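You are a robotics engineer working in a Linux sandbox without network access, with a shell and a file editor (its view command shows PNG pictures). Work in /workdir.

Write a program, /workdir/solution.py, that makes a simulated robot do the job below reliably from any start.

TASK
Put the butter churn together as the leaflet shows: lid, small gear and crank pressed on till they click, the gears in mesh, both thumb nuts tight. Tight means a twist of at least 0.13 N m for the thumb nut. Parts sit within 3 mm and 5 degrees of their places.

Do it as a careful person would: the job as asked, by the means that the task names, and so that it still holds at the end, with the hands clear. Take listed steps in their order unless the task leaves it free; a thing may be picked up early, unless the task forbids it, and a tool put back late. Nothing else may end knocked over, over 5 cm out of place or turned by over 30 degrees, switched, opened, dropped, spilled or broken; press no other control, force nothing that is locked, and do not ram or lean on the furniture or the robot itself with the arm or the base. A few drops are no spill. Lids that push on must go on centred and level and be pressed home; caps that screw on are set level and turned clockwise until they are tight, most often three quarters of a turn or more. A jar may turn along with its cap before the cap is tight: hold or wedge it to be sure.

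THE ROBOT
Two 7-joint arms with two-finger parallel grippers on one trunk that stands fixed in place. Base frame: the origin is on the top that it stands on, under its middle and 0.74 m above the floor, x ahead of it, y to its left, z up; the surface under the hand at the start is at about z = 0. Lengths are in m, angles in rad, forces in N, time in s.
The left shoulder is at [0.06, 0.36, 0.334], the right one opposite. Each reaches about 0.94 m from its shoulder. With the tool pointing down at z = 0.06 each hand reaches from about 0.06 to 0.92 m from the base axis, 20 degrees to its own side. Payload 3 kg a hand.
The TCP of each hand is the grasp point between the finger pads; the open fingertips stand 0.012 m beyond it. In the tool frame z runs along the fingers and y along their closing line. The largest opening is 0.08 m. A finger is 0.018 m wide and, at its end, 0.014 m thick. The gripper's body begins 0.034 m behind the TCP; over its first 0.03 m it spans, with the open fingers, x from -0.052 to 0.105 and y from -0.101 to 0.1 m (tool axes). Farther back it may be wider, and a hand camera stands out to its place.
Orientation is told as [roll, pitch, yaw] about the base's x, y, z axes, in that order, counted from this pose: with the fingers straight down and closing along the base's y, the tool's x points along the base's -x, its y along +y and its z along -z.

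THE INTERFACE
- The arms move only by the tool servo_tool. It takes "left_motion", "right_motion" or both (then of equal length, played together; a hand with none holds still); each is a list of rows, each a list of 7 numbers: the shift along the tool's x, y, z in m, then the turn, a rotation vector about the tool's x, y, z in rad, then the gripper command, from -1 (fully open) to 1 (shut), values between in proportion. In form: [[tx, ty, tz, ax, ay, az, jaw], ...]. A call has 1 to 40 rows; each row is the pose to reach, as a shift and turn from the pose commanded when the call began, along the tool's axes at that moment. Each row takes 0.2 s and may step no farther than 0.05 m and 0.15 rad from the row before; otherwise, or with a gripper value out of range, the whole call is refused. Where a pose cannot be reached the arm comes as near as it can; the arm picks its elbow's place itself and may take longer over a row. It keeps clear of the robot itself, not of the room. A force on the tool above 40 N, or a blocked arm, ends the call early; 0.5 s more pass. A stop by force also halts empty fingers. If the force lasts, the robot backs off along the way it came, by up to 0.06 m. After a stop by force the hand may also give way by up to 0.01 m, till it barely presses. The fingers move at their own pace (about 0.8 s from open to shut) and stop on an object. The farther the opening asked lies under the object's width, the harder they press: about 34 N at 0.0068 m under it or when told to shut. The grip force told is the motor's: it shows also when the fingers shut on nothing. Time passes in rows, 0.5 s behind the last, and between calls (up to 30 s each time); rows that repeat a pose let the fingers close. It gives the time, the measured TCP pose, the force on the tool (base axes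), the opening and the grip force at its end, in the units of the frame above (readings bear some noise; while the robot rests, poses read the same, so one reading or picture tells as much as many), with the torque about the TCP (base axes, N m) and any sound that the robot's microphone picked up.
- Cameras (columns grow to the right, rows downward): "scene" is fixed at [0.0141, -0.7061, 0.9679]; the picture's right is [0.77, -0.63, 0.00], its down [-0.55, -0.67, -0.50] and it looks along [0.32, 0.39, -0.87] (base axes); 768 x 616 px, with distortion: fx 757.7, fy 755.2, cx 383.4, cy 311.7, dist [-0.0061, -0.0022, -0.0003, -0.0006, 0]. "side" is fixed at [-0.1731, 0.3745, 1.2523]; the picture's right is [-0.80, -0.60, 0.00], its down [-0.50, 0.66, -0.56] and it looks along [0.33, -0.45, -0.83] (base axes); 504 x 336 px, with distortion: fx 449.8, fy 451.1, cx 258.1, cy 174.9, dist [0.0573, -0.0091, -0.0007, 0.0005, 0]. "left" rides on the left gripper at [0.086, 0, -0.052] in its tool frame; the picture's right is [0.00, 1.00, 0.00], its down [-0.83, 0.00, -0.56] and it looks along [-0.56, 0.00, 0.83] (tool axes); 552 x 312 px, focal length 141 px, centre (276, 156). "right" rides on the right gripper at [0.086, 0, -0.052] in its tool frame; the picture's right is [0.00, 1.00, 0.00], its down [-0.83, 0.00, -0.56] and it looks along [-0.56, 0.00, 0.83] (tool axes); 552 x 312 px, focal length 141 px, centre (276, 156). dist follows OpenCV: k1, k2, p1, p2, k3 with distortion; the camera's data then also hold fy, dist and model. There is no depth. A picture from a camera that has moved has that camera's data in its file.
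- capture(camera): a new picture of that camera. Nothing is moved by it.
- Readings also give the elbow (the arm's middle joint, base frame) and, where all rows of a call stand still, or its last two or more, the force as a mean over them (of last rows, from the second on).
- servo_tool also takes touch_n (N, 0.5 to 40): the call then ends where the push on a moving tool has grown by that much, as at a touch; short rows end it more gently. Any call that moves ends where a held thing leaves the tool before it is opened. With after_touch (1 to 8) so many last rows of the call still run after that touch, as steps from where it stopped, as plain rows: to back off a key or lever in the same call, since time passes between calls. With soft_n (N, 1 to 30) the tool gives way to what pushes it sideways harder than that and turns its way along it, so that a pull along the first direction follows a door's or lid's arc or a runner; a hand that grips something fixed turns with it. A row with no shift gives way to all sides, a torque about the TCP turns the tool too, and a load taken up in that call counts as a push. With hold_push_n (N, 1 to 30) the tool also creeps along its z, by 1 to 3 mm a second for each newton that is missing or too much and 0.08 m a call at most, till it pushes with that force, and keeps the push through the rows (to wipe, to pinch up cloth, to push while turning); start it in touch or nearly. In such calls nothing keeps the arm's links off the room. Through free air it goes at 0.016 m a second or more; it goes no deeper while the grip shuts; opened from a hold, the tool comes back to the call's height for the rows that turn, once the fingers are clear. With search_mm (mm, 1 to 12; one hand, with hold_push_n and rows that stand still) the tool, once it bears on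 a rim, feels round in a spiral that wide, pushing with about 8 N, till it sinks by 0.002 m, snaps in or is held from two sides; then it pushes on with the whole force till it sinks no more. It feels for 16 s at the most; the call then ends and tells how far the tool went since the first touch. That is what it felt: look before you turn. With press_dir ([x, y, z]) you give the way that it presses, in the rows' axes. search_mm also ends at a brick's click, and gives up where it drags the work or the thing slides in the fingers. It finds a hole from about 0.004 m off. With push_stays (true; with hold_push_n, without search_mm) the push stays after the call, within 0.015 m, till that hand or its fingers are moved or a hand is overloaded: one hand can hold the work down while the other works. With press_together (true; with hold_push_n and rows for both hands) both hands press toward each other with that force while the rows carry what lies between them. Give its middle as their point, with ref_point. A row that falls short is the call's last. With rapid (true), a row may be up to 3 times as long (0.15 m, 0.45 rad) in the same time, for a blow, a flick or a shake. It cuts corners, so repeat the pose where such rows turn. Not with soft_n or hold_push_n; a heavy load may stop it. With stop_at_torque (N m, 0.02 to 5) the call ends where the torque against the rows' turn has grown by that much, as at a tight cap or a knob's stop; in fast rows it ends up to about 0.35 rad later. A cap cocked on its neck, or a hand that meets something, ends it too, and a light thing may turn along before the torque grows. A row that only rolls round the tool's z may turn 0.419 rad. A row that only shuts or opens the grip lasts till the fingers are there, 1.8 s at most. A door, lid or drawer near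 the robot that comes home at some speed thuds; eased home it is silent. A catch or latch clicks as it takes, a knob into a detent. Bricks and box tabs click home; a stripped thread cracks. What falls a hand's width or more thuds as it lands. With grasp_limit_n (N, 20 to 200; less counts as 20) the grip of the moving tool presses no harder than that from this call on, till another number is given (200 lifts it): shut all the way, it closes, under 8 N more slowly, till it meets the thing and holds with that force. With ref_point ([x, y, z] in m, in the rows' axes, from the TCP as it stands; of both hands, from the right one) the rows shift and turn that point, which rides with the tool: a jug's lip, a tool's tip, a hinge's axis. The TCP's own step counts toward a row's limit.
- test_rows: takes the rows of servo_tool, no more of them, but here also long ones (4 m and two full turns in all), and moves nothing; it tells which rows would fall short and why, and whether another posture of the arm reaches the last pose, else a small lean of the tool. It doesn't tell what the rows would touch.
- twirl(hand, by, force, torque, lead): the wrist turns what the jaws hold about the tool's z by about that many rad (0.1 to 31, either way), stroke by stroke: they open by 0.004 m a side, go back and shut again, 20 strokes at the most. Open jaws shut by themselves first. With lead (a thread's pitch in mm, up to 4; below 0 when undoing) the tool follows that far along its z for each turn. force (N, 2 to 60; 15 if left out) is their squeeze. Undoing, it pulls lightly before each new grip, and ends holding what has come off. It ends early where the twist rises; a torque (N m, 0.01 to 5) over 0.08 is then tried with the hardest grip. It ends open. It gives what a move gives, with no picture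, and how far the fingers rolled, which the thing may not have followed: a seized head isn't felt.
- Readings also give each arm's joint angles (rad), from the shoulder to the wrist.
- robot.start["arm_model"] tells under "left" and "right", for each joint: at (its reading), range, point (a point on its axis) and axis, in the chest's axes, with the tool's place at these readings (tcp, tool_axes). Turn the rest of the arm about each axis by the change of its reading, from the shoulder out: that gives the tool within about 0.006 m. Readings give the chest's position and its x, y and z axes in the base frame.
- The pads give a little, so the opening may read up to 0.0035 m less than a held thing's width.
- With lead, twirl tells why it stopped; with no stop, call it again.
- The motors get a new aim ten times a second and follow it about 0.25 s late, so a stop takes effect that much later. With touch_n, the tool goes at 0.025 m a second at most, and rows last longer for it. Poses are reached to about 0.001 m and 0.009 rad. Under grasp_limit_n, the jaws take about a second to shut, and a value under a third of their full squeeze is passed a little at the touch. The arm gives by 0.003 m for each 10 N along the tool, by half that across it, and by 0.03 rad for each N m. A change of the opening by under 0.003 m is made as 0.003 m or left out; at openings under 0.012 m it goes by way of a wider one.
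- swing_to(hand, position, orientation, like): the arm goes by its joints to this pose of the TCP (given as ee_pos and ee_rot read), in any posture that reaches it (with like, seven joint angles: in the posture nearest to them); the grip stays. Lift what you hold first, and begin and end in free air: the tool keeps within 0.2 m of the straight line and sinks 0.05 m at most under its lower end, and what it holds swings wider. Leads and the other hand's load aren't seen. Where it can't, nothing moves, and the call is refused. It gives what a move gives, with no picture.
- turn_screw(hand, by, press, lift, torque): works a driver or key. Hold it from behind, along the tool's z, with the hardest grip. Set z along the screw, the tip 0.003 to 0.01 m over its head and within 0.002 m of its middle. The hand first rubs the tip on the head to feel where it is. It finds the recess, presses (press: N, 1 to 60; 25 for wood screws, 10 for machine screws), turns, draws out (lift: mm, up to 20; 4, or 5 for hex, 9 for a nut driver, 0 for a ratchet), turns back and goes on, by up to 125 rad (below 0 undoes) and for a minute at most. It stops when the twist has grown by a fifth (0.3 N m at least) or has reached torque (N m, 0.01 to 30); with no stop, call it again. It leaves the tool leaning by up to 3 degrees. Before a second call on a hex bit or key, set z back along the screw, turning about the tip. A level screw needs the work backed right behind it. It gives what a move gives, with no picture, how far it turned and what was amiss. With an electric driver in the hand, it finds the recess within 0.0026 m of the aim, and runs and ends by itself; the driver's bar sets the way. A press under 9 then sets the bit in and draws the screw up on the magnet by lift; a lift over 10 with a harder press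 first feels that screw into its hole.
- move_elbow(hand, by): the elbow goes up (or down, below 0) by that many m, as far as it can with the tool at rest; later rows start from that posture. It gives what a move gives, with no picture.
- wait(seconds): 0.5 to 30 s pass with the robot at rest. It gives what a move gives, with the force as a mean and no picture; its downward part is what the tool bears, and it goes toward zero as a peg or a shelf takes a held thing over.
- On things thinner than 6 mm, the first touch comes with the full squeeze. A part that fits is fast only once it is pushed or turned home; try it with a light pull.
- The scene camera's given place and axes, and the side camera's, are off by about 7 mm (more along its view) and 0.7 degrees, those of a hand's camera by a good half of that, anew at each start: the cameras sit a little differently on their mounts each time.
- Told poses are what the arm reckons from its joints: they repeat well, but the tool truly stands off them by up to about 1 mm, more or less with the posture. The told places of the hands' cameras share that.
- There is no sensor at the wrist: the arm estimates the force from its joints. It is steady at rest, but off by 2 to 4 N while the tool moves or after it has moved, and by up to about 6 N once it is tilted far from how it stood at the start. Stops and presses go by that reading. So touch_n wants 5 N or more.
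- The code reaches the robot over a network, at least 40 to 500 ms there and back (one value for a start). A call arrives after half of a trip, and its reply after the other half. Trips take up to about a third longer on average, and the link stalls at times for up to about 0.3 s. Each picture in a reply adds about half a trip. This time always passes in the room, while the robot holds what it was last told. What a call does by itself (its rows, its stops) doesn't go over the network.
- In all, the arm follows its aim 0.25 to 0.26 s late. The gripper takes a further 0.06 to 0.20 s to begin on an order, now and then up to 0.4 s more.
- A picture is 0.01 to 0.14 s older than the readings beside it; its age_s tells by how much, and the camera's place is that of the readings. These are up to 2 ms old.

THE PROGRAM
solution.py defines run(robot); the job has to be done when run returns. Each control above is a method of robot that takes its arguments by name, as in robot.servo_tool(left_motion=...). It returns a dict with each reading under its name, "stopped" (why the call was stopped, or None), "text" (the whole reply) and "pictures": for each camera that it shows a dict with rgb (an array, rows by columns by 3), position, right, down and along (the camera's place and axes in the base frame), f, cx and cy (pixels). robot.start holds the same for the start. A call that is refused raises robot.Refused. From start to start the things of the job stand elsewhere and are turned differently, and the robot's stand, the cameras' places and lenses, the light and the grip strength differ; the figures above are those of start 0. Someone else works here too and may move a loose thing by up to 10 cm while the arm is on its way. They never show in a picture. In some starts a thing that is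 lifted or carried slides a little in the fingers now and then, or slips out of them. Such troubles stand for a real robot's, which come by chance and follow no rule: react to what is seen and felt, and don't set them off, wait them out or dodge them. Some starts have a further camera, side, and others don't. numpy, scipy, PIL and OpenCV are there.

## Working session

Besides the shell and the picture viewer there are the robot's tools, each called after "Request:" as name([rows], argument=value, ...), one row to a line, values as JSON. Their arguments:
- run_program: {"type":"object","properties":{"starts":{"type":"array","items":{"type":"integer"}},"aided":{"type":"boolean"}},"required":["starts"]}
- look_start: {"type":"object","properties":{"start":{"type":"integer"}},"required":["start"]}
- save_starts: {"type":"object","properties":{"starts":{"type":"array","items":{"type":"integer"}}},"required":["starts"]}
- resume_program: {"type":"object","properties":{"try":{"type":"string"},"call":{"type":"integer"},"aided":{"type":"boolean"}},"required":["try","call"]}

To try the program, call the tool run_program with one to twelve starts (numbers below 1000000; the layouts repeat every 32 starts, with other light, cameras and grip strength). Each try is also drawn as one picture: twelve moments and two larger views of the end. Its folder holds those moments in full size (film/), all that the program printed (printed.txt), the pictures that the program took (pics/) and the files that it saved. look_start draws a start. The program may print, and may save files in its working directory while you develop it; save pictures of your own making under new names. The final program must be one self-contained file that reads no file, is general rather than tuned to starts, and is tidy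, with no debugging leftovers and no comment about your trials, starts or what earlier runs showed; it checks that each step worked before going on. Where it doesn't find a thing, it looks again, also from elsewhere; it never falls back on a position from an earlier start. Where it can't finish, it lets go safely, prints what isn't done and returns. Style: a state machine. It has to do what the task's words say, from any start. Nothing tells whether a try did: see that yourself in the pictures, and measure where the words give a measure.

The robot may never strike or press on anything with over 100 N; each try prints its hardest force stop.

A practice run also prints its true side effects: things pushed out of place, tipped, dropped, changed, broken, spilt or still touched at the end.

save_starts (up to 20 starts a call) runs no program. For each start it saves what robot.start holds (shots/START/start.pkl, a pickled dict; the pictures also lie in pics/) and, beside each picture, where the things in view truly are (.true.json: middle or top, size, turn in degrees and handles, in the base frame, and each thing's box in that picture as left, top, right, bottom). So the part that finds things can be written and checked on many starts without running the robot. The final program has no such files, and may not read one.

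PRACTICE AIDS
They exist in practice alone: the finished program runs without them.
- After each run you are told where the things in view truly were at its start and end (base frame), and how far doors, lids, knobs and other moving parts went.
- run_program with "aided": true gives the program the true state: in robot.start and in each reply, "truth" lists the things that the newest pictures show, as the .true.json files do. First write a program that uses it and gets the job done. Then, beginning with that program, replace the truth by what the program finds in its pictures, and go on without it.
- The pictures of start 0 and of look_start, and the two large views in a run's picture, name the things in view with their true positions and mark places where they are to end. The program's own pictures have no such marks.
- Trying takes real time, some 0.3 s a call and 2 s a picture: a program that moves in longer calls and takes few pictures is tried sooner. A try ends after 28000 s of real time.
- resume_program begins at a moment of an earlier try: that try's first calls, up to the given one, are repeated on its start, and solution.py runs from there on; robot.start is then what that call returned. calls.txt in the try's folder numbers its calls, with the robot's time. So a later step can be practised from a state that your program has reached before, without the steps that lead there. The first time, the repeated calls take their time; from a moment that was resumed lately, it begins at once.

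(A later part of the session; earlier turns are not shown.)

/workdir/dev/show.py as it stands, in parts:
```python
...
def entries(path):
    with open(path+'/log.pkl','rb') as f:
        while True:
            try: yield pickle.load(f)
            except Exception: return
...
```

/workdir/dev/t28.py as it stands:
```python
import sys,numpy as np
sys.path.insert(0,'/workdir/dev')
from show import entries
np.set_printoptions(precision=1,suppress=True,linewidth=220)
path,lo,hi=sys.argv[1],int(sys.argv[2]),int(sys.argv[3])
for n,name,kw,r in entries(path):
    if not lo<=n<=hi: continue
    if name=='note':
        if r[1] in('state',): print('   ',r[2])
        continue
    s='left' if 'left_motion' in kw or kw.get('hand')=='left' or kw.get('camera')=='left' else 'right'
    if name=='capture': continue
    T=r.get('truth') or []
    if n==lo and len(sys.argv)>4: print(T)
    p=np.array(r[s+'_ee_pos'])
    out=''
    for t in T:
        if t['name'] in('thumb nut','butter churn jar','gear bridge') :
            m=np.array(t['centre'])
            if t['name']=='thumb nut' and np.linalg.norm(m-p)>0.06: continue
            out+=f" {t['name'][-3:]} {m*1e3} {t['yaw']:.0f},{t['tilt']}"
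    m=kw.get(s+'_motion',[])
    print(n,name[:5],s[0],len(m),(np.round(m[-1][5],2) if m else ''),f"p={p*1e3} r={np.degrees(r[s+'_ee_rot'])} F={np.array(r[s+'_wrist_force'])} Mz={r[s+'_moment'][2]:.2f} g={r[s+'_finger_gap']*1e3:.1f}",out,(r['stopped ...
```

```bash
cd /workdir && export OMP_NUM_THREADS=1 && cat > dev/t33.py <<'E'
import sys,glob,numpy as np
sys.path.insert(0,'/workdir/dev')
from show import entries
from collections import defaultdict
NM=['paddle','lid','small gear','large gear','sleeve','sleeve','bridge','nut','nut','crank']
G=defaultdict(list); H=defaultdict(list)
for path in sorted(sum([glob.glob('runs/'+p+'*') for p in sys.argv[1:]],[])):
    for n,name,kw,r in entries(path):
        if name=='note':
            if r[1]=='state': st,done=r[2:4]
            if r[1]=='take': G[NM[done]].append(r[2])
            if r[1]=='hold': H[NM[done]+st[0]].append(max(r[2],r[3]))
for k,v in G.items(): print(k,' '.join(f'{x:.1f}' for x in sorted(v)))
for k,v in H.items(): print(k,len(v),np.percentile(v,[0,2,10,50,90]).round(2))
E
python dev/t33.py 023 024 026
```

```text
paddle 0.0 7.7 7.8 7.8 7.8 7.9 7.9 7.9 7.9 7.9 7.9 7.9 8.0 8.0 8.0 8.0 8.0 8.0 8.1 8.1 8.1 8.1 8.2 8.2 8.2 8.2
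lid 22.4 22.5 22.6 22.6 22.6 22.6 22.6 22.7 22.8 22.8 22.9 22.9 22.9 23.0 23.0 23.1 23.2 23.2 23.2 23.2 23.2 23.3 23.4 23.4 23.5 23.5 23.6 23.7 23.7 23.8
small gear 0.0 0.0 0.0 0.0 0.0 0.0 0.0 0.0 0.0 14.3 14.4 14.4 14.4 14.6 14.6 14.6 14.6 14.6 14.6 14.6 14.6 14.7 14.7 14.7 14.7 14.8 14.8 14.8 14.8 14.9 14.9 14.9 15.0 15.0 15.0 15.0 15.2
large gear 17.0 17.0 17.0 17.1 17.2 17.2 17.2 17.2 17.2 17.2 17.3 17.3 17.3 17.3 17.3 17.3 17.3 17.3 17.3 17.3 17.3 17.4 17.4 17.4 17.4
sleeve 14.5 14.5 14.6 14.6 14.6 14.6 14.6 14.6 14.6 14.6 14.6 14.6 14.6 14.7 14.7 14.7 14.8 14.8 14.8 14.8 14.8 14.8 14.9 14.9 14.9 14.9 14.9 14.9 14.9 14.9 14.9 14.9 14.9 15.0 15.0 15.0 15.0 15.0 15.0 15.0 15.0 15.0 15.1 15.1 15.1 15.1 15.2
bridge 30.9 31.1 31.2 31.2 31.2 31.2 31.3 31.3 31.3 31.3 31.3 31.3 31.3 31.4 31.4 31.5 31.5 31.6 31.6 62.2 62.3 62.4 62.4
nut 0.0 23.3 23.3 23.4 23.5 23.5 23.5 23.5 23.5 23.5 23.5 23.5 23.5 23.5 23.6 23.6 23.6 23.6 23.6 23.7 23.7 23.7 23.7 23.7 23.7 23.8 23.8 23.8 23.8 23.8 23.8 23.9 23.9 23.9 23.9 23.9 23.9 23.9 23.9 23.9 23.9 23.9 23.9 23.9 23.9 23.9 24.0 24.0 24.0 24.0 24.0 24.0 24.0 24.0 24.0 24.0 24.1 24.1 24.1 24.1 24.1 24.2 24.2 24.2
crank 16.1 19.4 19.9 19.9 19.9 20.0 20.0 20.0 20.1 20.1 20.2 20.4 20.4 20.4 20.4 20.7 20.8 20.8 20.8 20.8 20.8 20.8 20.8 20.8 20.9 20.9 20.9 20.9 21.0 21.1
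paddleA 47 [1.  1.  1.1 1.3 1.4]
lidA 46 [1.1 1.2 1.2 1.4 1.5]
small gearA 47 [1.2 1.2 1.2 1.4 1.7]
large gearA 43 [0.7 0.8 0.9 1.1 1.1]
sleeveA 67 [1.  1.1 1.3 1.6 1.8]
large gearS 8 [0.8 0.8 0.8 1.  1.1]
bridgeS 16 [1.5 1.5 1.5 1.6 1.8]
bridgeA 30 [1.4 1.4 1.4 1.6 1.8]
nutS 50 [1.1 1.2 1.3 1.5 1.8]
nutA 59 [0.9 1.1 1.4 1.7 1.9]
crankS 30 [0.7 0.8 0.9 1.4 1.6]
crankA 26 [0.8 0.8 1.  1.3 1.5]
lidS 12 [1.3 1.3 1.3 1.4 1.4]
small gearS 10 [0.9 0.9 1.  1.  1.4]
sleeveS 25 [0.8 0.9 1.1 1.5 1.9]
paddleS 4 [1.  1.  1.  1.1 1.1]
```

```bash
cd /workdir && export OMP_NUM_THREADS=1 && for s in 107 117; do python dev/show.py runs/026_start$s "push,stroke,height,take,seat" | grep TIGHTEN | cut -c1-2200; done
```

```text
 <PLAN7 c264 t516> <PICK c264 t516> take 23.8 [ 0.2  0.1 15.2]; <AIM c277 t542> <SEAT c285 t555> seat thumb nut 6.2 3; <TIGHTEN c286 t558> push 2 187.0; stroke 0.7 True 0.01 23.5 187.0; push 22 184.8; stroke 1.0 False 0.02 23.5 184.8; push 2 187.3; stroke 1.7 True 0.01 23.5 187.2; push 24 184.5; stroke 2.0 False 0.03 23.5 184.4; push 10 186.7; stroke 4.6 False 0.0 23.5 186.7; push 11 186.4; stroke 7.1 False 0.0 23.5 186.4; push 2 187.7; stroke 8.1 True 0.05 23.7 187.7; push 23 184.2; stroke 8.4 False 0.05 23.5 184.2; push 14 187.2; stroke 10.8 False 0.04 24.1 187.1; push 14 187.0; stroke 13.3 False 0.0 24.1 187.2; push 10 186.5; stroke 15.8 False -0.01 24.1 186.4; push 10 187.5; stroke 18.2 False 0.02 23.9 187.5; push 11 186.8; stroke 20.7 False 0.0 23.9 186.8; push 13 187.0; stroke 23.1 False -0.01 23.9 187.0; push 11 186.3; stroke 25.6 False 0.0 23.9 186.3; push 1 187.3; stroke 26.9 True 0.02 23.9 187.3; push 26 185.6; stroke 27.2 False -0.01 23.5 185.6; push 13 187.6; stroke 29.6 False -0.04 23.5 187.6; push 8 186.6; stroke 32.1 False 0.02 23.5 186.5; push 13 187.6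; stroke 33.1 False -0.03 23.5 187.6; push 23 184.9; stroke 33.4 False 0.02 23.5 184.9; push 23 184.5; stroke 33.7 False 0.05 23.5 184.5; push 24 184.7; stroke 34.0 False 0.01 23.5 184.7; push 23 184.6; stroke 34.3 False 0.0 23.5 184.6; push 22 184.7; stroke 34.6 False 0.02 23.8 184.6; push 21 184.3; stroke 35.0 False -0.02 23.7 184.3; push 23 184.6; stroke 35.3 False 0.0 23.5 184.6; push 20 184.6; stroke 35.6 False 0.0 23.5 184.5; push 23 184.4; stroke 35.9 False 0.02 23.5 184.4; push 22 184.3; stroke 36.2 False 0.19 23.5 184.3; push 22 184.4; stroke 36.3 False 0.22 23.5 184.4; <CHECK c426 t808> height 1.35 [-0.   0.   0.3];
 <PLAN8 c447 t843> <PICK c447 t843> take 23.9 [-0.   0.  14.6]; <AIM c457 t858> <SEAT c463 t870> seat thumb nut 6.3 2; <TIGHTEN c464 t873> push 2 186.7; stroke 3.6 True 0.0 23.9 186.7; push 22 184.7; stroke 4.0 False 0.05 23.5 184.7; push 11 185.9; stroke 8.0 False -0.03 23.9 185.8; push 9 186.3; stroke 11.9 False 0.0 24.1 186.2; push 11 186.8; stroke 15.9 False -0.02 24.1 186.7; push 13 185.9; stroke 19.8 False 0.0 24.1 185.8; push 1 187.2; stroke 20.3 True 0.03 23.9 187.2; push 28 186.6; stroke 20.7 False 0.0 23.8 186.6; push 9 186.9; stroke 24.6 False 0.01 23.9 186.8; push 1 187.4; stroke 25.4 True 0.01 23.8 187.3;
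 <RECOVER c513 t976> <REGRIP c515 t978> height 1.49 [ 0.  -0.   0.5]; take 23.9 [-0.2  0.  15.1]; <SEAT c523 t990> seat thumb nut 0.5 4; <TIGHTEN c524 t992> push 9 186.9; stroke 29.2 False -0.03 23.9 186.9; push 9 186.8; stroke 33.0 False 0.03 23.5 186.7; push 23 184.9; stroke 33.3 False 0.02 23.9 184.8; push 22 184.5; stroke 33.6 False 0.04 23.9 184.5; push 23 184.6; stroke 33.9 False 0.04 23.9 184.6; push 24 184.7; stroke 34.2 False 0.07 23.9 184.6; push 25 184.6; stroke 34.6 False 0.0 23.9 184.5; push 22 184.5; stroke 34.9 False 0.01 23.5 184.4; push 22 184.8; stroke 35.2 False 0.01 23.5 184.7; push 23 184.6; stroke 35.6 False 0.04 23.5 184.5; push 23 184.4; stroke 35.9 False 0.24 23.5 184.4; push 23 184.3; stroke 36.0 False 0.26 23.7 184.3; <CHECK c576 t1085> height 1.47 [ 0.  -0.1  0.8];
 <PLAN7 c287 t531> <PICK c287 t531> take 23.7 [ 0.   0.1 15.3]; <AIM c300 t554> <SEAT c306 t565> seat thumb nut 5.1 2; <TIGHTEN c307 t567> push 8 186.8; stroke 3.9 False 0.01 23.7 186.8; push 8 186.6; stroke 7.8 False 0.03 23.7 186.6; push 8 186.5; stroke 11.7 False -0.02 23.7 186.5; push 5 186.4; stroke 15.6 False 0.02 23.9 186.3; push 6 186.9; stroke 19.5 False -0.11 23.7 186.5; push 2 187.1; stroke 20.3 True 0.02 23.7 187.0; push 19 187.2; stroke 20.6 False 0.06 23.7 187.0; push 8 187.2; stroke 24.5 False -0.08 23.7 186.9; push 8 187.4; stroke 28.4 False -0.04 23.7 186.8; push 7 187.1; stroke 32.3 False 0.01 23.7 186.8; push 7 187.4; stroke 33.1 False 0.04 23.7 187.3; push 20 186.6; stroke 33.5 False -0.02 23.7 186.5; push 18 187.4; stroke 33.8 False 0.06 23.7 187.3; push 16 187.4; stroke 34.1 False 0.05 23.7 187.3; push 13 186.8; stroke 34.4 False -0.01 23.7 186.6; push 14 186.5; stroke 34.7 False -0.04 23.7 186.3; push 15 187.3; stroke 35.0 False -0.01 23.7 187.0; push 17 186.4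; stroke 35.4 False 0.02 23.7 186.4; push 19 185.7; stroke 35.7 False 0.19 23.7 185.6; push 17 185.2; stroke 35.8 False 0.16 23.7 185.2; <CHECK c404 t748> height 1.35 [ 0.1 -0.   0. ];
 <PLAN8 c488 t909> <PICK c488 t909> take 23.9 [-0.1  0.1 14.7]; <AIM c500 t929> <SEAT c506 t938> seat thumb nut -3.9 5; <TIGHTEN c507 t940> push 2 186.8; stroke 3.4 True 0.0 23.9 186.8; push 20 186.6; stroke 3.7 False 0.0 23.4 186.6; push 7 186.7; stroke 7.5 False 0.02 23.4 186.7; push 8 186.7; stroke 11.3 False 0.02 23.9 186.7; push 9 186.7; stroke 15.1 False 0.05 23.4 186.6; push 2 186.8; stroke 17.9 True 0.0 23.7 186.8; push 20 186.2; stroke 18.2 False -0.05 23.9 186.1; push 7 186.4; stroke 22.0 False 0.02 23.9 186.3; push 10 187.0; stroke 25.8 False 0.06 23.4 186.9; push 9 186.4; stroke 29.5 False -0.06 23.9 186.3; push 8 186.5; stroke 33.0 False 0.01 23.4 186.5; push 24 186.5; stroke 33.3 False 0.0 23.4 186.4; push 19 186.3; stroke 33.7 False 0.1 23.4 186.2; push 21 186.3; stroke 34.0 False 0.04 23.4 186.1; push 21 186.4; stroke 34.3 False 0.29 23.4 186.3; push 19 186.6; stroke 34.5 False 0.08 23.4 186.6; push 23 186.4; stroke 34.8 False 0.33 23.4 186.4; push 22 186.4; stroke 34.9 False 0.06 23.4 186.3; push 23 186.4; stroke 35.2 False 0.04 23.4 186.3; push 21 186.3; stroke 35.6 False -0.03 23.4 186.2; push 23 186.5; stroke 35.9 False 0.03 23.4 186.4; push 23 186.4; stroke 36.2 False 0.13 23.4 186.3; push 22 186.2; stroke 36.5 False 0.06 23.4 186.1; push 22 186.3; stroke 36.8 False 0.01 23.4 186.2; push 20 186.5; stroke 37.1 False 0.12 23.4 186.4; push 21 186.2; stroke 37.5 False 0.17 23.9 186.2; push 20 186.3; stroke 37.6 False -0.01 23.7 186.2; push 19 186.7; stroke 37.9 False 0.06 23.4 186.6; push 21 186.4; stroke 38.3 False 0.15 23.4 186.3; push 23 186.4; stroke 38.6 False -0.04 23.4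 186.3; push 24 186.3; stroke 38.9 False 0.18 23.4 186.3; push 24 186.4; stroke 39.0 False 0.11 23.4 186.4; push 25 186.5; stroke 39.4 False 0.06 23.4 186.4; push 25 186.3; stroke 39.7 False 0.16 23.4 186.2; push 22 186.4; stroke 40.0 False 0.0 23.4 186.3; push 25 186.4; stroke 40.3 False 0.12 23.4 186.3;
 <RECOVER c672 t1226> <REGRIP c674 t1228> height 1.3 [ 0.1 -0.  -1.5]; take 23.7 [-2.5  0.1 18.7]; <SEAT c682 t1241> seat thumb nut -0.0 2; <TIGHTEN c683 t1243> push 22 186.4; stroke 40.6 False 0.05 23.9 186.2; push 19 186.5; stroke 40.9 False 0.06 23.9 186.4; push 20 186.5; stroke 41.3 False 0.14 23.9 186.4; push 19 186.5; stroke 41.6 False 0.03 23.4 186.5; push 18 186.4; stroke 41.9 False -0.04 23.4 186.4; push 22 186.4; stroke 42.3 False 0.17 23.4 186.4; push 20 186.5; stroke 42.4 False 0.14 23.4 186.4; push 19 186.4; stroke 42.7 False 0.12 23.4 186.3; push 22 186.4; stroke 43.1 False 0.17 23.4 186.3; push 22 186.3; stroke 43.2 False 0.01 23.4 186.2; push 22 186.4; stroke 43.5 False 0.02 23.4 186.3; push 20 186.3; stroke 43.8 False 0.2 23.4 186.2; push 22 186.4; stroke 44.0 False 0.04 23.7 186.2; push 20 186.4; stroke 44.3 False 0.01 23.7 186.3; push 20 186.3; stroke 44.6 False 0.03 23.4 186.2; push 20 186.4; stroke 45.0 False 0.12 23.4 186.3; push 18 186.4; stroke 45.3 False 0.05 23.4 186.3; push 21 186.4; stroke 45.6 False 0.01 23.4 186.3; push 22 186.5; stroke 46.0 False 0.09 23.4 186.4; push 21 186.5; stroke 46.3 False -0.07 23.4 186.5; push 22 186.3; stroke 46.6 False -0.05 23.4 186.3; push 22 186.3; stroke 46.9 False 0.08 23.4 186.2; push 21 186.2; stroke 47.3 False 0.04 23.4 186.1; push 21 186.5; stroke 47.6 False -0.01 23.9 186.4; push 20 186.5; stroke 47.9 False 0.05 23.9 186.4; push 21 186.3; stroke 48.3 False 0.09 23.9 186.1; push 21 186.4; stroke 48.6 False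 -0.1 23.9 186.3; push 22 186.3; stroke 48.9 False 0.13 23.9 186.2; push 21 186.4; stroke 49.3 False 0.03 23.9 186.2; push 24 186.4; stroke 49.6 False 0.06 23.9 186.4; push 24 186.4; stroke 49.9 False 0.11 23.4 186.3; push 23 186.3; stroke 50.2 False 0.09 23.4 186.3; push 23 186.2; stroke 50.5 False 0.12 23.4 186.2; push 25 186.3; stroke 50.8 False 0.17 23.4 186.2; push 21 186.4; stroke 51.0 False 0.18 23.4 186.3; <CHECK c831 t1472> height 1.4 [ 0.1 -0.2 -2.4];
```

```bash
cd /workdir && export OMP_NUM_THREADS=1 && python dev/t28.py runs/026_start107 496 530 | cut -c1-200; echo; python dev/t28.py runs/026_start117 500 580 | cut -c1-200
```

```text
496 servo r 3 -0.23 p=[ 276.8 -158.4  187.4] r=[  0.1   0.1 140. ] F=[0.5 0.2 1.9] Mz=0.11 g=36.1  jar [ 300. -193.   63.] -55,0 dge [ 317. -181.  167.] -56,0 nut [ 277. -158.  180.] 168,0 
497 servo r 16 4.19 p=[ 276.5 -158.5  187.2] r=[  0.1   0.1 107.5] F=[ 0.4 -1.3  1.4] Mz=0.19 g=23.9  jar [ 300. -193.   63.] -55,0 dge [ 317. -181.  167.] -56,0 nut [ 276. -158.  180.] 135,0 stopped 
498 servo r 1 0.0 p=[ 276.5 -158.5  187.2] r=[  0.1   0.1 107.4] F=[ 0.2 -0.8  0.2] Mz=0.16 g=37.0  jar [ 300. -193.   63.] -55,0 dge [ 317. -181.  167.] -56,0 nut [ 276. -158.  180.] 135,0 
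499 servo r 2 -0.06 p=[ 277.4 -159.2  187.7] r=[  0.1   0.1 111.2] F=[-0.1 -0.9  0.4] Mz=0.25 g=37.0  jar [ 300. -193.   63.] -55,0 dge [ 317. -181.  167.] -56,0 nut [ 276. -158.  180.] 135,0 
500 servo r 7 0.35 p=[ 277.8 -157.9  186.6] r=[-0.2 -0.2 91.2] F=[-5.1 -1.5 28.5] Mz=0.18 g=23.8  jar [ 300. -193.   63.] -56,0 dge [ 318. -180.  166.] -57,0 nut [ 278. -157.  180.] 114,0 
501 servo r 1 0.0 p=[ 277.7 -158.   186.6] r=[-0.1 -0.1 91. ] F=[-0.4 -0.7  2. ] Mz=0.18 g=36.8  jar [ 300. -193.   63.] -56,0 dge [ 318. -180.  167.] -57,0 nut [ 278. -157.  180.] 114,0 
502 servo r 1 0.0 p=[ 277.  -158.5  187.8] r=[-0.1 -0.1 91. ] F=[-0.1 -0.8  2.2] Mz=0.15 g=36.8  jar [ 300. -193.   63.] -56,0 dge [ 318. -180.  167.] -57,0 nut [ 278. -157.  180.] 114,0 
503 servo r 3 -0.82 p=[ 277.3 -158.9  187.6] r=[ -0.1   0.1 138.4] F=[-1.1  0.4 -0.5] Mz=0.24 g=36.8  jar [ 300. -193.   63.] -56,0 dge [ 318. -180.  167.] -57,0 nut [ 278. -157.  180.] 114,0 
504 servo r 2 -0.03 p=[ 277.5 -158.7  187.6] r=[  0.3  -0.2 139.9] F=[0.  0.  0.4] Mz=0.23 g=36.8  jar [ 300. -193.   63.] -56,0 dge [ 318. -180.  167.] -57,0 nut [ 278. -157.  180.] 114,0 
505 servo r 16 4.19 p=[ 276.7 -156.8  186.9] r=[ -0.1   0.4 -99.7] F=[-1.9  6.7  8.8] Mz=0.18 g=23.9  jar [ 299. -193.   63.] -55,0 dge [ 317. -180.  167.] -56,0 nut [ 277. -158.  179.] -124,0 
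506 servo r 1 0.0 p=[ 276.6 -156.8  186.8] r=[ -0.1   0.4 -99.7] F=[-0.2  0.5  1.1] Mz=0.17 g=36.8  jar [ 299. -193.   63.] -55,0 dge [ 317. -180.  167.] -56,0 nut [ 276. -158.  179.] -124,0 
507 servo r 1 0.0 p=[ 277.  -158.9  187.7] r=[ -0.1  -0.3 -99.7] F=[0.8 1.6 0.3] Mz=0.19 g=36.8  jar [ 299. -193.   63.] -55,0 dge [ 317. -180.  167.] -56,0 nut [ 276. -158.  179.] -124,0 
508 servo r 10 -3.93 p=[ 276.5 -158.7  187.1] r=[  0.3   0.1 125.2] F=[1.1 1.9 1.4] Mz=0.11 g=36.8  jar [ 299. -193.   63.] -55,0 dge [ 317. -180.  167.] -56,0 nut [ 276. -158.  179.] -124,0 
509 servo r 3 -0.26 p=[ 276.9 -159.   187.6] r=[ -0.2  -0.2 140. ] F=[0.5 1.8 2.6] Mz=0.07 g=36.8  jar [ 299. -193.   63.] -55,0 dge [ 317. -180.  167.] -56,0 nut [ 276. -158.  179.] -124,0 
510 servo r 16 4.19 p=[ 276.2 -158.4  187.4] r=[ 0.1 -0.3 88.4] F=[-2.9 -0.4  1. ] Mz=0.28 g=23.8  jar [ 299. -193.   63.] -55,0 dge [ 317. -180.  167.] -56,0 nut [ 276. -157.  179.] -175,0 stopped in
511 servo r 1 0.0 p=[ 276.2 -158.4  187.3] r=[ 0.  -0.3 88.2] F=[-1.3 -0.8  0.9] Mz=0.27 g=36.8  jar [ 299. -193.   63.] -55,0 dge [ 317. -180.  167.] -56,0 nut [ 276. -157.  179.] -175,0 
512 servo r 2 -0.09 p=[ 276.7 -159.2  187.4] r=[ 0.  -0.3 93.1] F=[-1.  -0.3  0.8] Mz=0.21 g=36.8  jar [ 299. -193.   63.] -55,0 dge [ 317. -180.  167.] -56,0 nut [ 276. -157.  179.] -175,0 
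513 servo r 7 0.35 p=[ 276.5 -158.4  186.1] r=[-0.2  0.  93.1] F=[-2.4 -0.8  2.4] Mz=0.10 g=23.9  jar [ 299. -192.   63.] -55,0 dge [ 317. -179.  167.] -56,0 nut [ 277. -157.  179.] -175,0 stopped in 
    RECOVER
514 servo r 1 0.0 p=[ 276.5 -158.4  186. ] r=[-0.1  0.  93.1] F=[-1.7 -0.9  1.3] Mz=0.09 g=36.0  jar [ 299. -192.   63.] -55,0 dge [ 317. -179.  167.] -56,0 nut [ 276. -157.  179.] -175,0 
515 servo r 2 0.0 p=[ 276.9 -159.   260.6] r=[-0.3  0.  93.1] F=[-0.4  2.  -0.1] Mz=0.10 g=36.0  jar [ 299. -192.   63.] -55,0 dge [ 317. -179.  167.] -56,0 
    REGRIP
516 servo r 1 0.0 p=[ 276.8 -158.9  260.4] r=[-0.1  0.  93.1] F=[-0.3  2.1 -0.3] Mz=0.09 g=36.0  jar [ 299. -192.   63.] -55,0 dge [ 317. -179.  167.] -56,0 
517 swing r 0  p=[ 277.9 -159.1  259.9] r=[ -0.1  -0.1 124.6] F=[-2.9  0.1  0.4] Mz=0.17 g=36.0  jar [ 299. -192.   63.] -55,0 dge [ 317. -179.  167.] -56,0 
518 servo r 1 0.0 p=[ 277.8 -159.   260.2] r=[ -0.1  -0.2 124.5] F=[-2.8  0.1  0.6] Mz=0.17 g=36.0  jar [ 299. -192.   63.] -55,0 dge [ 317. -179.  167.] -56,0 
519 servo r 1 0.0 p=[ 276.9 -159.4  245.8] r=[ -0.1  -0.7 124.4] F=[-2.9  1.2  0.2] Mz=0.11 g=36.0  jar [ 299. -192.   63.] -55,0 dge [ 317. -179.  167.] -56,0 
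521 servo r 3 -0.0 p=[ 277.4 -156.2  210.8] r=[  0.   -0.2 124.5] F=[-1.3 -0.9  3.1] Mz=0.35 g=36.0  jar [ 299. -192.   63.] -55,0 dge [ 317. -179.  167.] -56,0 nut [ 276. -157.  179.] -175,0 
522 servo r 7 0.0 p=[ 277.3 -156.9  186.5] r=[ -0.1  -0.2 124.5] F=[-1.1 -0.9  3.5] Mz=0.24 g=36.0  jar [ 299. -192.   63.] -55,0 dge [ 317. -179.  167.] -56,0 nut [ 276. -157.  179.] -175,0 
523 servo r 1 0.0 p=[ 277.1 -156.9  186.6] r=[  0.   -0.2 124.5] F=[-2.  -0.8  3.6] Mz=0.22 g=23.9  jar [ 299. -192.   63.] -55,0 dge [ 317. -179.  167.] -56,0 nut [ 277. -156.  179.] -175,0 
    SEAT
524 servo r 3 0.0 p=[ 277.1 -157.   186.6] r=[  0.   -0.2 124.5] F=[-0.3 -0.5  3.5] Mz=0.19 g=23.9  jar [ 299. -192.   63.] -55,0 dge [ 317. -179.  167.] -56,0 nut [ 277. -156.  179.] -175,0 stopped i
    TIGHTEN
525 servo r 1 0.0 p=[ 277.1 -156.9  186.5] r=[  0.   -0.2 124.5] F=[-1.  -0.7  3.5] Mz=0.21 g=37.0  jar [ 299. -192.   63.] -55,0 dge [ 317. -179.  167.] -56,0 nut [ 277. -156.  179.] -175,0 
526 servo r 2 -0.0 p=[ 277.1 -156.9  187.5] r=[  0.   -0.1 124.5] F=[-1.  -0.7  2.9] Mz=0.19 g=37.0  jar [ 299. -192.   63.] -55,0 dge [ 317. -179.  167.] -56,0 nut [ 277. -156.  179.] -175,0 
527 servo r 16 3.93 p=[ 277.2 -154.9  186.9] r=[   0.3    0.4 -100.5] F=[1.1 3.5 9.4] Mz=0.10 g=23.9  jar [ 299. -192.   63.] -56,0 dge [ 317. -179.  167.] -57,0 nut [ 277. -156.  179.] -40,0 
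528 servo r 1 0.0 p=[ 277.2 -154.9  186.9] r=[   0.2    0.4 -100.6] F=[0.1 0.5 1.4] Mz=0.13 g=36.0  jar [ 299. -192.   63.] -56,0 dge [ 317. -179.  167.] -57,0 nut [ 277. -156.  179.] -40,0 
529 servo r 1 0.0 p=[ 277.1 -156.2  187.8] r=[   0.2    0.4 -100.6] F=[0.1 1.3 1.2] Mz=0.12 g=36.0  jar [ 299. -192.   63.] -56,0 dge [ 317. -179.  167.] -57,0 nut [ 277. -156.  179.] -40,0 
530 servo r 10 -3.81 p=[ 276.8 -157.   187.6] r=[ -0.4  -0.3 118. ] F=[ 0.1 -0.1  2.8] Mz=0.34 g=36.0  jar [ 299. -192.   63.] -56,0 dge [ 317. -179.  167.] -57,0 nut [ 277. -156.  179.] -40,0 

500 servo l 6 -0.0 p=[ 416.3 -140.2  256.1] r=[  0.1  -0.1 -14.9] F=[-0.9  0.7  0.9] Mz=-0.05 g=23.9  jar [ 258. -205.   63.] 33,0 dge [ 274. -193.  167.] -55,0 nut [ 418. -141.  248.] 40,180 
    AIM
501 swing l 0  p=[ 235.2 -169.5  260.5] r=[ -0.3   0.1 -39.9] F=[-0.8 -0.2 -0.4] Mz=0.03 g=23.9  jar [ 258. -205.   63.] 33,0 dge [ 274. -193.  167.] -55,0 nut [ 237. -171.  252.] 15,180 
502 servo l 1 0.0 p=[ 235.  -169.8  260.1] r=[ -0.3   0.1 -40.3] F=[-1.6  0.   0.3] Mz=0.10 g=23.9  jar [ 258. -205.   63.] 33,0 dge [ 274. -193.  167.] -55,0 nut [ 236. -171.  252.] 15,180 
504 servo l 3 -0.0 p=[ 231.7 -167.9  219.5] r=[ -0.2   1.2 -40.3] F=[-0.4  1.3 -1.1] Mz=0.29 g=23.9  jar [ 258. -205.   63.] 33,0 dge [ 274. -193.  167.] -55,0 nut [ 233. -169.  211.] 15,179 
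506 servo l 2 0.0 p=[ 231.5 -168.8  209.3] r=[ -0.2   1.2 -40.3] F=[ 0.2 -0.1  2.2] Mz=0.14 g=23.9  jar [ 258. -205.   63.] 33,0 dge [ 274. -193.  167.] -55,0 nut [ 233. -170.  201.] 14,179 
    SEAT
507 servo l 11 0.0 p=[ 231.9 -169.3  185.9] r=[ -0.2   1.  -40.3] F=[1.6 2.7 5.1] Mz=0.28 g=23.9  jar [ 258. -205.   63.] 33,0 dge [ 274. -193.  167.] -55,0 nut [ 234. -170.  178.] 14,179 
    TIGHTEN
508 servo l 1 0.0 p=[ 231.8 -169.2  185.9] r=[ -0.2   1.1 -40.3] F=[2.5 0.9 2.6] Mz=0.25 g=23.9  jar [ 258. -205.   63.] 33,0 dge [ 274. -193.  167.] -55,0 nut [ 233. -170.  178.] 14,179 
509 servo l 1 0.0 p=[ 231.9 -169.2  184.8] r=[ -0.3   1.6 -40.3] F=[ 1.  -1.1  1.5] Mz=0.26 g=35.9  jar [ 258. -205.   63.] 33,0 dge [ 274. -193.  167.] -55,0 nut [ 233. -170.  178.] 14,180 
510 servo l 2 0.0 p=[ 233.5 -170.5  187.3] r=[  0.   -0.2 -40.4] F=[0.1 2.7 0.6] Mz=0.01 g=35.9  jar [ 258. -205.   63.] 33,0 dge [ 274. -193.  167.] -55,0 nut [ 233. -170.  178.] 14,180 
511 servo l 16 3.93 p=[ 233.5 -170.3  186.8] r=[  0.    0.5 119.6] F=[-1.6  0.   2.4] Mz=0.12 g=23.9  jar [ 258. -205.   63.] 33,0 dge [ 274. -193.  167.] -55,0 nut [ 234. -171.  178.] 174,180 stopped
512 servo l 1 0.0 p=[ 233.4 -170.3  186.8] r=[  0.    0.5 119.6] F=[-1.6 -0.8  1.8] Mz=0.12 g=36.7  jar [ 258. -205.   63.] 33,0 dge [ 274. -193.  167.] -55,0 nut [ 234. -171.  178.] 174,180 
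513 servo l 2 -0.1 p=[ 234.  -171.7  187.6] r=[ -0.1  -0.2 124.8] F=[ 0.3 -0.2  0.8] Mz=0.14 g=36.7  jar [ 258. -205.   63.] 33,0 dge [ 274. -193.  167.] -55,0 nut [ 234. -171.  178.] 174,180 
514 servo l 7 0.35 p=[ 233.8 -171.6  186.6] r=[ -0.2   0.  105.2] F=[-4.8  9.  19.5] Mz=0.06 g=23.4  jar [ 258. -205.   63.] 33,0 dge [ 274. -193.  167.] -55,0 nut [ 234. -171.  178.] 153,180 
515 servo l 1 0.0 p=[ 234.  -171.6  186.6] r=[ -0.2   0.  105.2] F=[-0.3  2.   1.4] Mz=0.06 g=36.4  jar [ 258. -205.   63.] 33,0 dge [ 274. -193.  167.] -55,0 nut [ 234. -171.  178.] 153,180 
516 servo l 1 0.0 p=[ 234.1 -171.5  187.4] r=[ -0.2   0.  105.2] F=[0.7 0.3 0.6] Mz=0.02 g=36.4  jar [ 258. -205.   63.] 33,0 dge [ 274. -193.  167.] -55,0 nut [ 234. -171.  178.] 153,180 
517 servo l 10 -3.72 p=[ 234.1 -171.2  187.5] r=[  0.3   0.2 -41.5] F=[-0.8  0.2  1.1] Mz=0.02 g=36.4  jar [ 258. -205.   63.] 33,0 dge [ 274. -193.  167.] -55,0 nut [ 234. -171.  178.] 153,180 
518 servo l 2 -0.02 p=[ 233.9 -171.   187.3] r=[ -0.4  -0.1 -41. ] F=[1.3 1.3 1.7] Mz=0.12 g=36.4  jar [ 258. -205.   63.] 33,0 dge [ 274. -193.  167.] -55,0 nut [ 234. -171.  178.] 153,180 
519 servo l 16 3.93 p=[ 233.5 -170.3  186.7] r=[ 0.1  0.2 94.2] F=[-1.5  6.1  7.4] Mz=0.13 g=23.4  jar [ 257. -205.   63.] 34,0 dge [ 274. -193.  167.] -55,0 nut [ 233. -171.  178.] -71,180 
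520 servo l 1 0.0 p=[ 233.5 -170.3  186.7] r=[ 0.1  0.2 94.3] F=[0.2 0.4 0.8] Mz=0.11 g=36.4  jar [ 257. -205.   63.] 34,0 dge [ 274. -193.  167.] -55,0 nut [ 233. -171.  178.] -71,180 
521 servo l 1 0.0 p=[ 233.7 -170.4  187.7] r=[ 0.1  0.2 94.3] F=[0.7 0.2 0. ] Mz=0.09 g=36.4  jar [ 257. -205.   63.] 34,0 dge [ 274. -193.  167.] -55,0 nut [ 233. -171.  178.] -71,180 
522 servo l 10 -3.78 p=[ 233.7 -171.1  187.5] r=[ -0.1  -0.3 -48.7] F=[-1.2  1.   1.6] Mz=0.20 g=36.4  jar [ 257. -205.   63.] 34,0 dge [ 274. -193.  167.] -55,0 nut [ 233. -171.  178.] -71,180 
523 servo l 3 -0.15 p=[ 233.5 -170.7  187.4] r=[ -0.3   0.  -40.5] F=[-0.7  0.2  0.7] Mz=0.11 g=36.4  jar [ 257. -205.   63.] 34,0 dge [ 274. -193.  167.] -55,0 nut [ 233. -171.  178.] -71,180 
524 servo l 16 3.93 p=[ 233.1 -170.7  186.7] r=[ 0.3  0.1 94.5] F=[-1.7  3.8  8.3] Mz=0.12 g=23.9  jar [ 257. -205.   63.] 34,0 dge [ 274. -193.  167.] -55,0 nut [ 233. -171.  178.] 65,180 
525 servo l 1 0.0 p=[ 233.  -170.7  186.7] r=[ 0.3  0.1 94.5] F=[-1.1  0.   1.4] Mz=0.10 g=36.9  jar [ 257. -205.   63.] 34,0 dge [ 274. -193.  167.] -55,0 nut [ 233. -171.  178.] 65,180 
526 servo l 1 0.0 p=[ 233.3 -170.9  187.9] r=[ 0.2  0.1 94.5] F=[-0.1  1.1  2.2] Mz=0.03 g=36.9  jar [ 257. -205.   63.] 34,0 dge [ 274. -193.  167.] -55,0 nut [ 233. -171.  178.] 65,180 
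527 servo l 10 -3.79 p=[ 233.9 -170.5  187.7] r=[ -0.1  -0.1 -48.2] F=[-0.6  2.3  0.4] Mz=0.18 g=36.9  jar [ 257. -205.   63.] 34,0 dge [ 274. -193.  167.] -55,0 nut [ 233. -171.  178.] 65,180 
528 servo l 2 -0.14 p=[ 233.6 -171.7  187.7] r=[  0.2   0.3 -40.8] F=[-0.3  2.3  0. ] Mz=0.12 g=36.9  jar [ 257. -205.   63.] 34,0 dge [ 274. -193.  167.] -55,0 nut [ 233. -171.  178.] 65,180 
529 servo l 16 3.93 p=[ 232.7 -170.4  186.7] r=[ 0.  -0.2 94.3] F=[-2.4  6.   9.2] Mz=0.11 g=23.4  jar [ 257. -205.   63.] 34,0 dge [ 274. -193.  167.] -55,0 nut [ 233. -171.  178.] -159,180 
530 servo l 1 0.0 p=[ 232.6 -170.3  186.6] r=[ 0.1 -0.2 94.2] F=[-0.5  0.7  1.4] Mz=0.06 g=36.4  jar [ 257. -205.   63.] 34,0 dge [ 274. -193.  167.] -55,0 nut [ 233. -171.  178.] -159,180 
531 servo l 1 0.0 p=[ 233.8 -170.8  187.5] r=[ 0.1 -0.2 94.2] F=[0.1 0.2 0.9] Mz=0.01 g=36.4  jar [ 257. -205.   63.] 34,0 dge [ 274. -193.  167.] -55,0 nut [ 233. -171.  178.] -159,180 
532 servo l 10 -3.79 p=[ 233.8 -171.1  187.3] r=[  0.1   0.2 -48.1] F=[ 0.2 -1.3  1.4] Mz=0.06 g=36.4  jar [ 257. -205.   63.] 34,0 dge [ 274. -193.  167.] -55,0 nut [ 233. -171.  178.] -159,180 
533 servo l 2 -0.14 p=[ 234. -171.  188.] r=[  0.    0.2 -40.9] F=[0.1 0.6 2.8] Mz=0.05 g=36.4  jar [ 257. -205.   63.] 34,0 dge [ 274. -193.  167.] -55,0 nut [ 233. -171.  178.] -159,180 
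534 servo l 16 3.93 p=[ 232.4 -170.5  186.8] r=[  0.    0.1 150.3] F=[-1.6  0.9  1.6] Mz=0.17 g=23.7  jar [ 257. -205.   63.] 34,0 dge [ 274. -193.  167.] -55,0 nut [ 233. -171.  178.] 37,180 stopped 
535 servo l 1 0.0 p=[ 232.2 -170.6  186.8] r=[  0.    0.1 150.2] F=[-1.4  0.7  1. ] Mz=0.17 g=36.7  jar [ 257. -205.   63.] 34,0 dge [ 274. -193.  167.] -55,0 nut [ 233. -171.  178.] 37,180 
536 servo l 2 -0.12 p=[ 233.6 -171.5  187.7] r=[  0.    0.2 156.8] F=[0.9 0.7 1.2] Mz=0.04 g=36.7  jar [ 257. -205.   63.] 34,0 dge [ 274. -193.  167.] -55,0 nut [ 233. -171.  178.] 37,180 
537 servo l 7 0.35 p=[ 234.  -171.8  186.2] r=[  0.2   0.3 136.8] F=[-0.9  4.9 20.5] Mz=0.07 g=23.9  jar [ 257. -205.   63.] 34,0 dge [ 274. -193.  167.] -55,0 nut [ 233. -171.  178.] 18,180 
538 servo l 1 0.0 p=[ 233.8 -171.7  186.1] r=[  0.1   0.3 136.9] F=[-1.3  3.   0.7] Mz=0.12 g=36.9  jar [ 257. -205.   63.] 34,0 dge [ 274. -193.  167.] -55,0 nut [ 233. -171.  178.] 18,180 
539 servo l 1 0.0 p=[ 234.3 -171.2  187.5] r=[  0.1   0.3 136.9] F=[-0.4  0.7  1.5] Mz=0.08 g=36.9  jar [ 257. -205.   63.] 34,0 dge [ 274. -193.  167.] -55,0 nut [ 233. -171.  178.] 18,180 
540 servo l 8 -3.17 p=[ 234.1 -171.3  187.4] r=[ -0.1  -0.3 -41.3] F=[-1.1 -0.7  0.1] Mz=0.11 g=36.9  jar [ 257. -205.   63.] 34,0 dge [ 274. -193.  167.] -55,0 nut [ 233. -171.  178.] 18,180 
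541 servo l 2 -0.02 p=[ 232.9 -170.9  187.5] r=[  0.2   0.3 -40.7] F=[0.  0.1 0.9] Mz=0.22 g=36.9  jar [ 257. -205.   63.] 34,0 dge [ 274. -193.  167.] -55,0 nut [ 233. -171.  178.] 18,180 
542 servo l 16 3.93 p=[ 232.8 -171.2  186.4] r=[ 0.  -0.1 94.7] F=[0.  2.7 6.8] Mz=0.16 g=23.9  jar [ 257. -205.   63.] 34,0 dge [ 274. -193.  167.] -55,0 nut [ 233. -171.  178.] 155,180 
543 servo l 1 0.0 p=[ 232.5 -171.1  186.3] r=[ 0.1 -0.1 94.5] F=[-1.  -0.1  0.8] Mz=0.14 g=36.9  jar [ 257. -205.   63.] 34,0 dge [ 274. -193.  167.] -55,0 nut [ 232. -171.  178.] 155,180 
544 servo l 1 0.0 p=[ 233.3 -171.2  187.7] r=[ 0.1 -0.1 94.5] F=[-0.6  0.7  0.3] Mz=0.07 g=36.9  jar [ 257. -205.   63.] 34,0 dge [ 274. -193.  167.] -55,0 nut [ 232. -171.  178.] 155,180 
545 servo l 10 -3.77 p=[ 233.5 -170.8  188. ] r=[  0.1   0.4 -49.4] F=[-0.4  1.5  1.5] Mz=0.15 g=36.9  jar [ 257. -205.   63.] 34,0 dge [ 274. -193.  167.] -55,0 nut [ 232. -171.  178.] 155,180 
546 servo l 3 -0.16 p=[ 233.4 -170.9  186.5] r=[ -0.1   0.  -40.7] F=[0.  1.1 1.8] Mz=0.20 g=36.9  jar [ 257. -205.   63.] 34,0 dge [ 274. -193.  167.] -55,0 nut [ 232. -171.  178.] 155,180 
547 servo l 2 -0.01 p=[ 233.7 -170.8  187.6] r=[  0.    0.  -40.2] F=[-0.8  1.5  2. ] Mz=0.08 g=36.9  jar [ 257. -205.   63.] 34,0 dge [ 274. -193.  167.] -55,0 nut [ 232. -171.  178.] 155,180 
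548 servo l 16 3.93 p=[ 233.3 -170.3  187. ] r=[ 0.2  0.2 95. ] F=[-3.8  6.5  9.7] Mz=0.10 g=23.4  jar [ 257. -205.   63.] 34,0 dge [ 274. -193.  167.] -55,0 nut [ 233. -171.  178.] -69,180 
549 servo l 1 0.0 p=[ 233.4 -170.2  186.9] r=[ 0.2  0.2 95.1] F=[-1.5  1.1  0.4] Mz=0.04 g=36.4  jar [ 257. -205.   63.] 34,0 dge [ 274. -193.  167.] -55,0 nut [ 233. -171.  178.] -69,180 
550 servo l 1 0.0 p=[ 234.1 -171.4  187.9] r=[ 0.2  0.1 95.1] F=[-0.6  1.1  0.2] Mz=0.07 g=36.4  jar [ 257. -205.   63.] 34,0 dge [ 274. -193.  167.] -55,0 nut [ 233. -171.  178.] -69,180 
551 servo l 10 -3.77 p=[ 233.8 -171.2  188.1] r=[  0.   -0.2 -48.8] F=[-0.3  0.3  0.9] Mz=0.13 g=36.4  jar [ 257. -205.   63.] 34,0 dge [ 274. -193.  167.] -55,0 nut [ 233. -171.  178.] -69,180 
552 servo l 3 -0.15 p=[ 234.2 -171.1  187.8] r=[ -0.2   0.3 -40.6] F=[-0.6 -0.9  1.6] Mz=0.06 g=36.4  jar [ 257. -205.   63.] 34,0 dge [ 274. -193.  167.] -55,0 nut [ 233. -171.  178.] -69,180 
553 servo l 16 3.93 p=[ 233.  -170.5  186.4] r=[ 0.1 -0.3 94.3] F=[-3.4  4.8  9.4] Mz=0.10 g=23.9  jar [ 257. -205.   63.] 34,0 dge [ 274. -193.  167.] -55,0 nut [ 233. -171.  178.] 69,180 
554 servo l 1 0.0 p=[ 233.  -170.4  186.3] r=[ 0.1 -0.3 94.4] F=[-1.1 -0.1  0.8] Mz=0.16 g=36.9  jar [ 257. -205.   63.] 34,0 dge [ 274. -193.  167.] -55,0 nut [ 233. -171.  178.] 69,180 
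555 servo l 1 0.0 p=[ 234.  -170.7  187.4] r=[ 0.1 -0.3 94.4] F=[-2.   0.6  1.8] Mz=0.08 g=36.9  jar [ 257. -205.   63.] 34,0 dge [ 274. -193.  167.] -55,0 nut [ 233. -171.  178.] 69,180 
556 servo l 10 -3.76 p=[ 234.4 -170.7  187.8] r=[  0.2   0.2 -49.8] F=[-0.9  0.9  0.9] Mz=0.17 g=36.9  jar [ 257. -205.   63.] 34,0 dge [ 274. -193.  167.] -55,0 nut [ 233. -171.  178.] 69,180 
557 servo l 3 -0.17 p=[ 232.9 -171.5  187.3] r=[  0.    0.1 -40.8] F=[-1.7  0.3  1. ] Mz=0.21 g=36.9  jar [ 257. -205.   63.] 34,0 dge [ 274. -193.  167.] -55,0 nut [ 233. -171.  178.] 69,180 
558 servo l 2 -0.01 p=[ 234.7 -171.1  187.3] r=[  0.    0.1 -40.3] F=[-1.  -0.4  0.5] Mz=0.11 g=36.9  jar [ 257. -205.   63.] 34,0 dge [ 274. -193.  167.] -55,0 nut [ 233. -171.  178.] 69,180 
559 servo l 2 -0.0 p=[ 233.3 -170.5  187.5] r=[  0.    0.1 -40.3] F=[-1.5  0.9  0.5] Mz=0.18 g=36.9  jar [ 257. -205.   63.] 34,0 dge [ 274. -193.  167.] -55,0 nut [ 233. -171.  178.] 69,180 
560 servo l 15 3.63 p=[ 233.  -170.9  186.5] r=[  0.2   0.3 112.3] F=[-1.7  4.5  7.6] Mz=0.15 g=23.4  jar [ 257. -205.   63.] 34,0 dge [ 274. -193.  167.] -55,0 nut [ 233. -171.  178.] -140,180 
561 servo l 1 0.0 p=[ 233.  -170.9  186.5] r=[  0.2   0.3 112.3] F=[-1.1  0.8  0.2] Mz=0.14 g=36.4  jar [ 257. -205.   63.] 34,0 dge [ 274. -193.  167.] -55,0 nut [ 233. -171.  178.] -140,180 
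562 servo l 1 0.0 p=[ 233.  -171.   187.5] r=[  0.2   0.3 112.3] F=[-1.  -0.1  0.1] Mz=0.14 g=36.4  jar [ 257. -205.   63.] 34,0 dge [ 274. -193.  167.] -55,0 nut [ 233. -171.  178.] -140,180 
563 servo l 3 -0.15 p=[ 233.5 -170.4  187. ] r=[ -0.2  -0.1 120.8] F=[-1.9  1.3  1.9] Mz=0.03 g=36.4  jar [ 257. -205.   63.] 34,0 dge [ 274. -193.  167.] -55,0 nut [ 233. -171.  178.] -140,180 
564 servo l 7 0.35 p=[ 233.  -171.1  186.5] r=[  0.    0.2 101. ] F=[-3.9  6.7 23.6] Mz=0.11 g=23.4  jar [ 257. -205.   63.] 34,0 dge [ 274. -193.  167.] -55,0 nut [ 233. -171.  178.] -156,180 
565 servo l 1 0.0 p=[ 233.1 -171.   186.4] r=[ -0.1   0.2 100.9] F=[0.3 1.9 2.1] Mz=0.11 g=36.4  jar [ 257. -205.   63.] 34,0 dge [ 274. -193.  167.] -55,0 nut [ 233. -171.  178.] -156,180 
566 servo l 1 0.0 p=[ 233.6 -170.1  187.4] r=[ -0.1   0.2 100.9] F=[-0.2  0.6  0.7] Mz=0.04 g=36.4  jar [ 257. -205.   63.] 34,0 dge [ 274. -193.  167.] -55,0 nut [ 233. -171.  178.] -156,180 
567 servo l 10 -3.78 p=[ 233.5 -170.5  187.4] r=[  0.1   0.  -42. ] F=[-0.6  0.5  0.1] Mz=0.09 g=36.4  jar [ 257. -205.   63.] 34,0 dge [ 274. -193.  167.] -55,0 nut [ 233. -171.  178.] -156,180 
568 servo l 2 -0.03 p=[ 233.7 -170.5  187.4] r=[  0.1   0.  -40.4] F=[-0.4  0.2  2.2] Mz=0.10 g=36.4  jar [ 257. -205.   63.] 34,0 dge [ 274. -193.  167.] -55,0 nut [ 233. -171.  178.] -156,180 
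569 servo l 7 0.35 p=[ 233.5 -172.   186.3] r=[  0.   -0.2 -60.6] F=[-5.7  4.5 19.1] Mz=0.01 g=23.4  jar [ 257. -205.   63.] 34,0 dge [ 274. -193.  167.] -55,0 nut [ 233. -171.  178.] -172,180 
570 servo l 1 0.0 p=[ 233.7 -171.8  186.2] r=[  0.   -0.1 -60.5] F=[-1.2 -0.3  0.2] Mz=-0.09 g=36.4  jar [ 257. -205.   63.] 34,0 dge [ 274. -193.  167.] -55,0 nut [ 233. -171.  178.] -172,180 
571 servo l 1 0.0 p=[ 234.5 -171.   187.6] r=[  0.   -0.1 -60.5] F=[0.7 1.3 2.1] Mz=-0.17 g=36.4  jar [ 257. -205.   63.] 34,0 dge [ 274. -193.  167.] -55,0 nut [ 233. -171.  178.] -172,180 
572 servo l 2 -0.02 p=[ 233.3 -171.3  187.2] r=[  0.   -0.1 -59.7] F=[-1.1  1.5  0.3] Mz=0.09 g=36.4  jar [ 257. -205.   63.] 34,0 dge [ 274. -193.  167.] -55,0 nut [ 233. -171.  178.] -172,180 
573 servo l 7 0.35 p=[ 233.3 -171.9  186.3] r=[  0.1   0.  -79.7] F=[-2.7  7.5 20.6] Mz=0.18 g=23.4  jar [ 257. -205.   63.] 34,0 dge [ 274. -193.  167.] -55,0 nut [ 233. -171.  178.] 172,180 
574 servo l 1 0.0 p=[ 233.  -171.8  186.1] r=[  0.    0.  -79.8] F=[ 0.7 -0.1  1.3] Mz=0.14 g=36.4  jar [ 257. -205.   63.] 34,0 dge [ 274. -193.  167.] -55,0 nut [ 233. -171.  178.] 172,180 
575 servo l 1 0.0 p=[ 233.2 -171.2  187.3] r=[  0.    0.  -79.8] F=[0.6 0.5 0.3] Mz=0.13 g=36.4  jar [ 257. -205.   63.] 34,0 dge [ 274. -193.  167.] -55,0 nut [ 233. -171.  178.] 172,180 
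576 servo l 2 -0.02 p=[ 233.2 -171.2  187.2] r=[  0.    0.  -78.8] F=[-1.4  1.   1.2] Mz=0.09 g=36.4  jar [ 257. -205.   63.] 34,0 dge [ 274. -193.  167.] -55,0 nut [ 233. -171.  178.] 172,180 
577 servo l 7 0.35 p=[ 233.  -171.8  186.4] r=[  0.1  -0.3 -98.3] F=[-5.3  4.9 20.6] Mz=0.24 g=23.4  jar [ 257. -205.   63.] 34,0 dge [ 274. -193.  167.] -55,0 nut [ 233. -171.  178.] 155,180 
578 servo l 1 0.0 p=[ 233.2 -171.6  186.3] r=[  0.1  -0.1 -98.4] F=[-0.5 -0.4  0.5] Mz=-0.05 g=36.4  jar [ 257. -205.   63.] 34,0 dge [ 274. -193.  167.] -55,0 nut [ 233. -171.  178.] 155,180 
579 servo l 1 0.0 p=[ 233.4 -170.8  187.5] r=[  0.1  -0.2 -98.4] F=[0.8 1.6 0.9] Mz=-0.09 g=36.4  jar [ 257. -205.   63.] 34,0 dge [ 274. -193.  167.] -55,0 nut [ 233. -171.  178.] 155,180 
580 servo l 2 -0.02 p=[ 233.9 -171.3  187.6] r=[ -0.1   0.2 -97.6] F=[-0.1 -0.5  1.1] Mz=0.12 g=36.4  jar [ 257. -205.   63.] 34,0 dge [ 274. -193.  167.] -55,0 nut [ 233. -171.  178.] 155,180 
```

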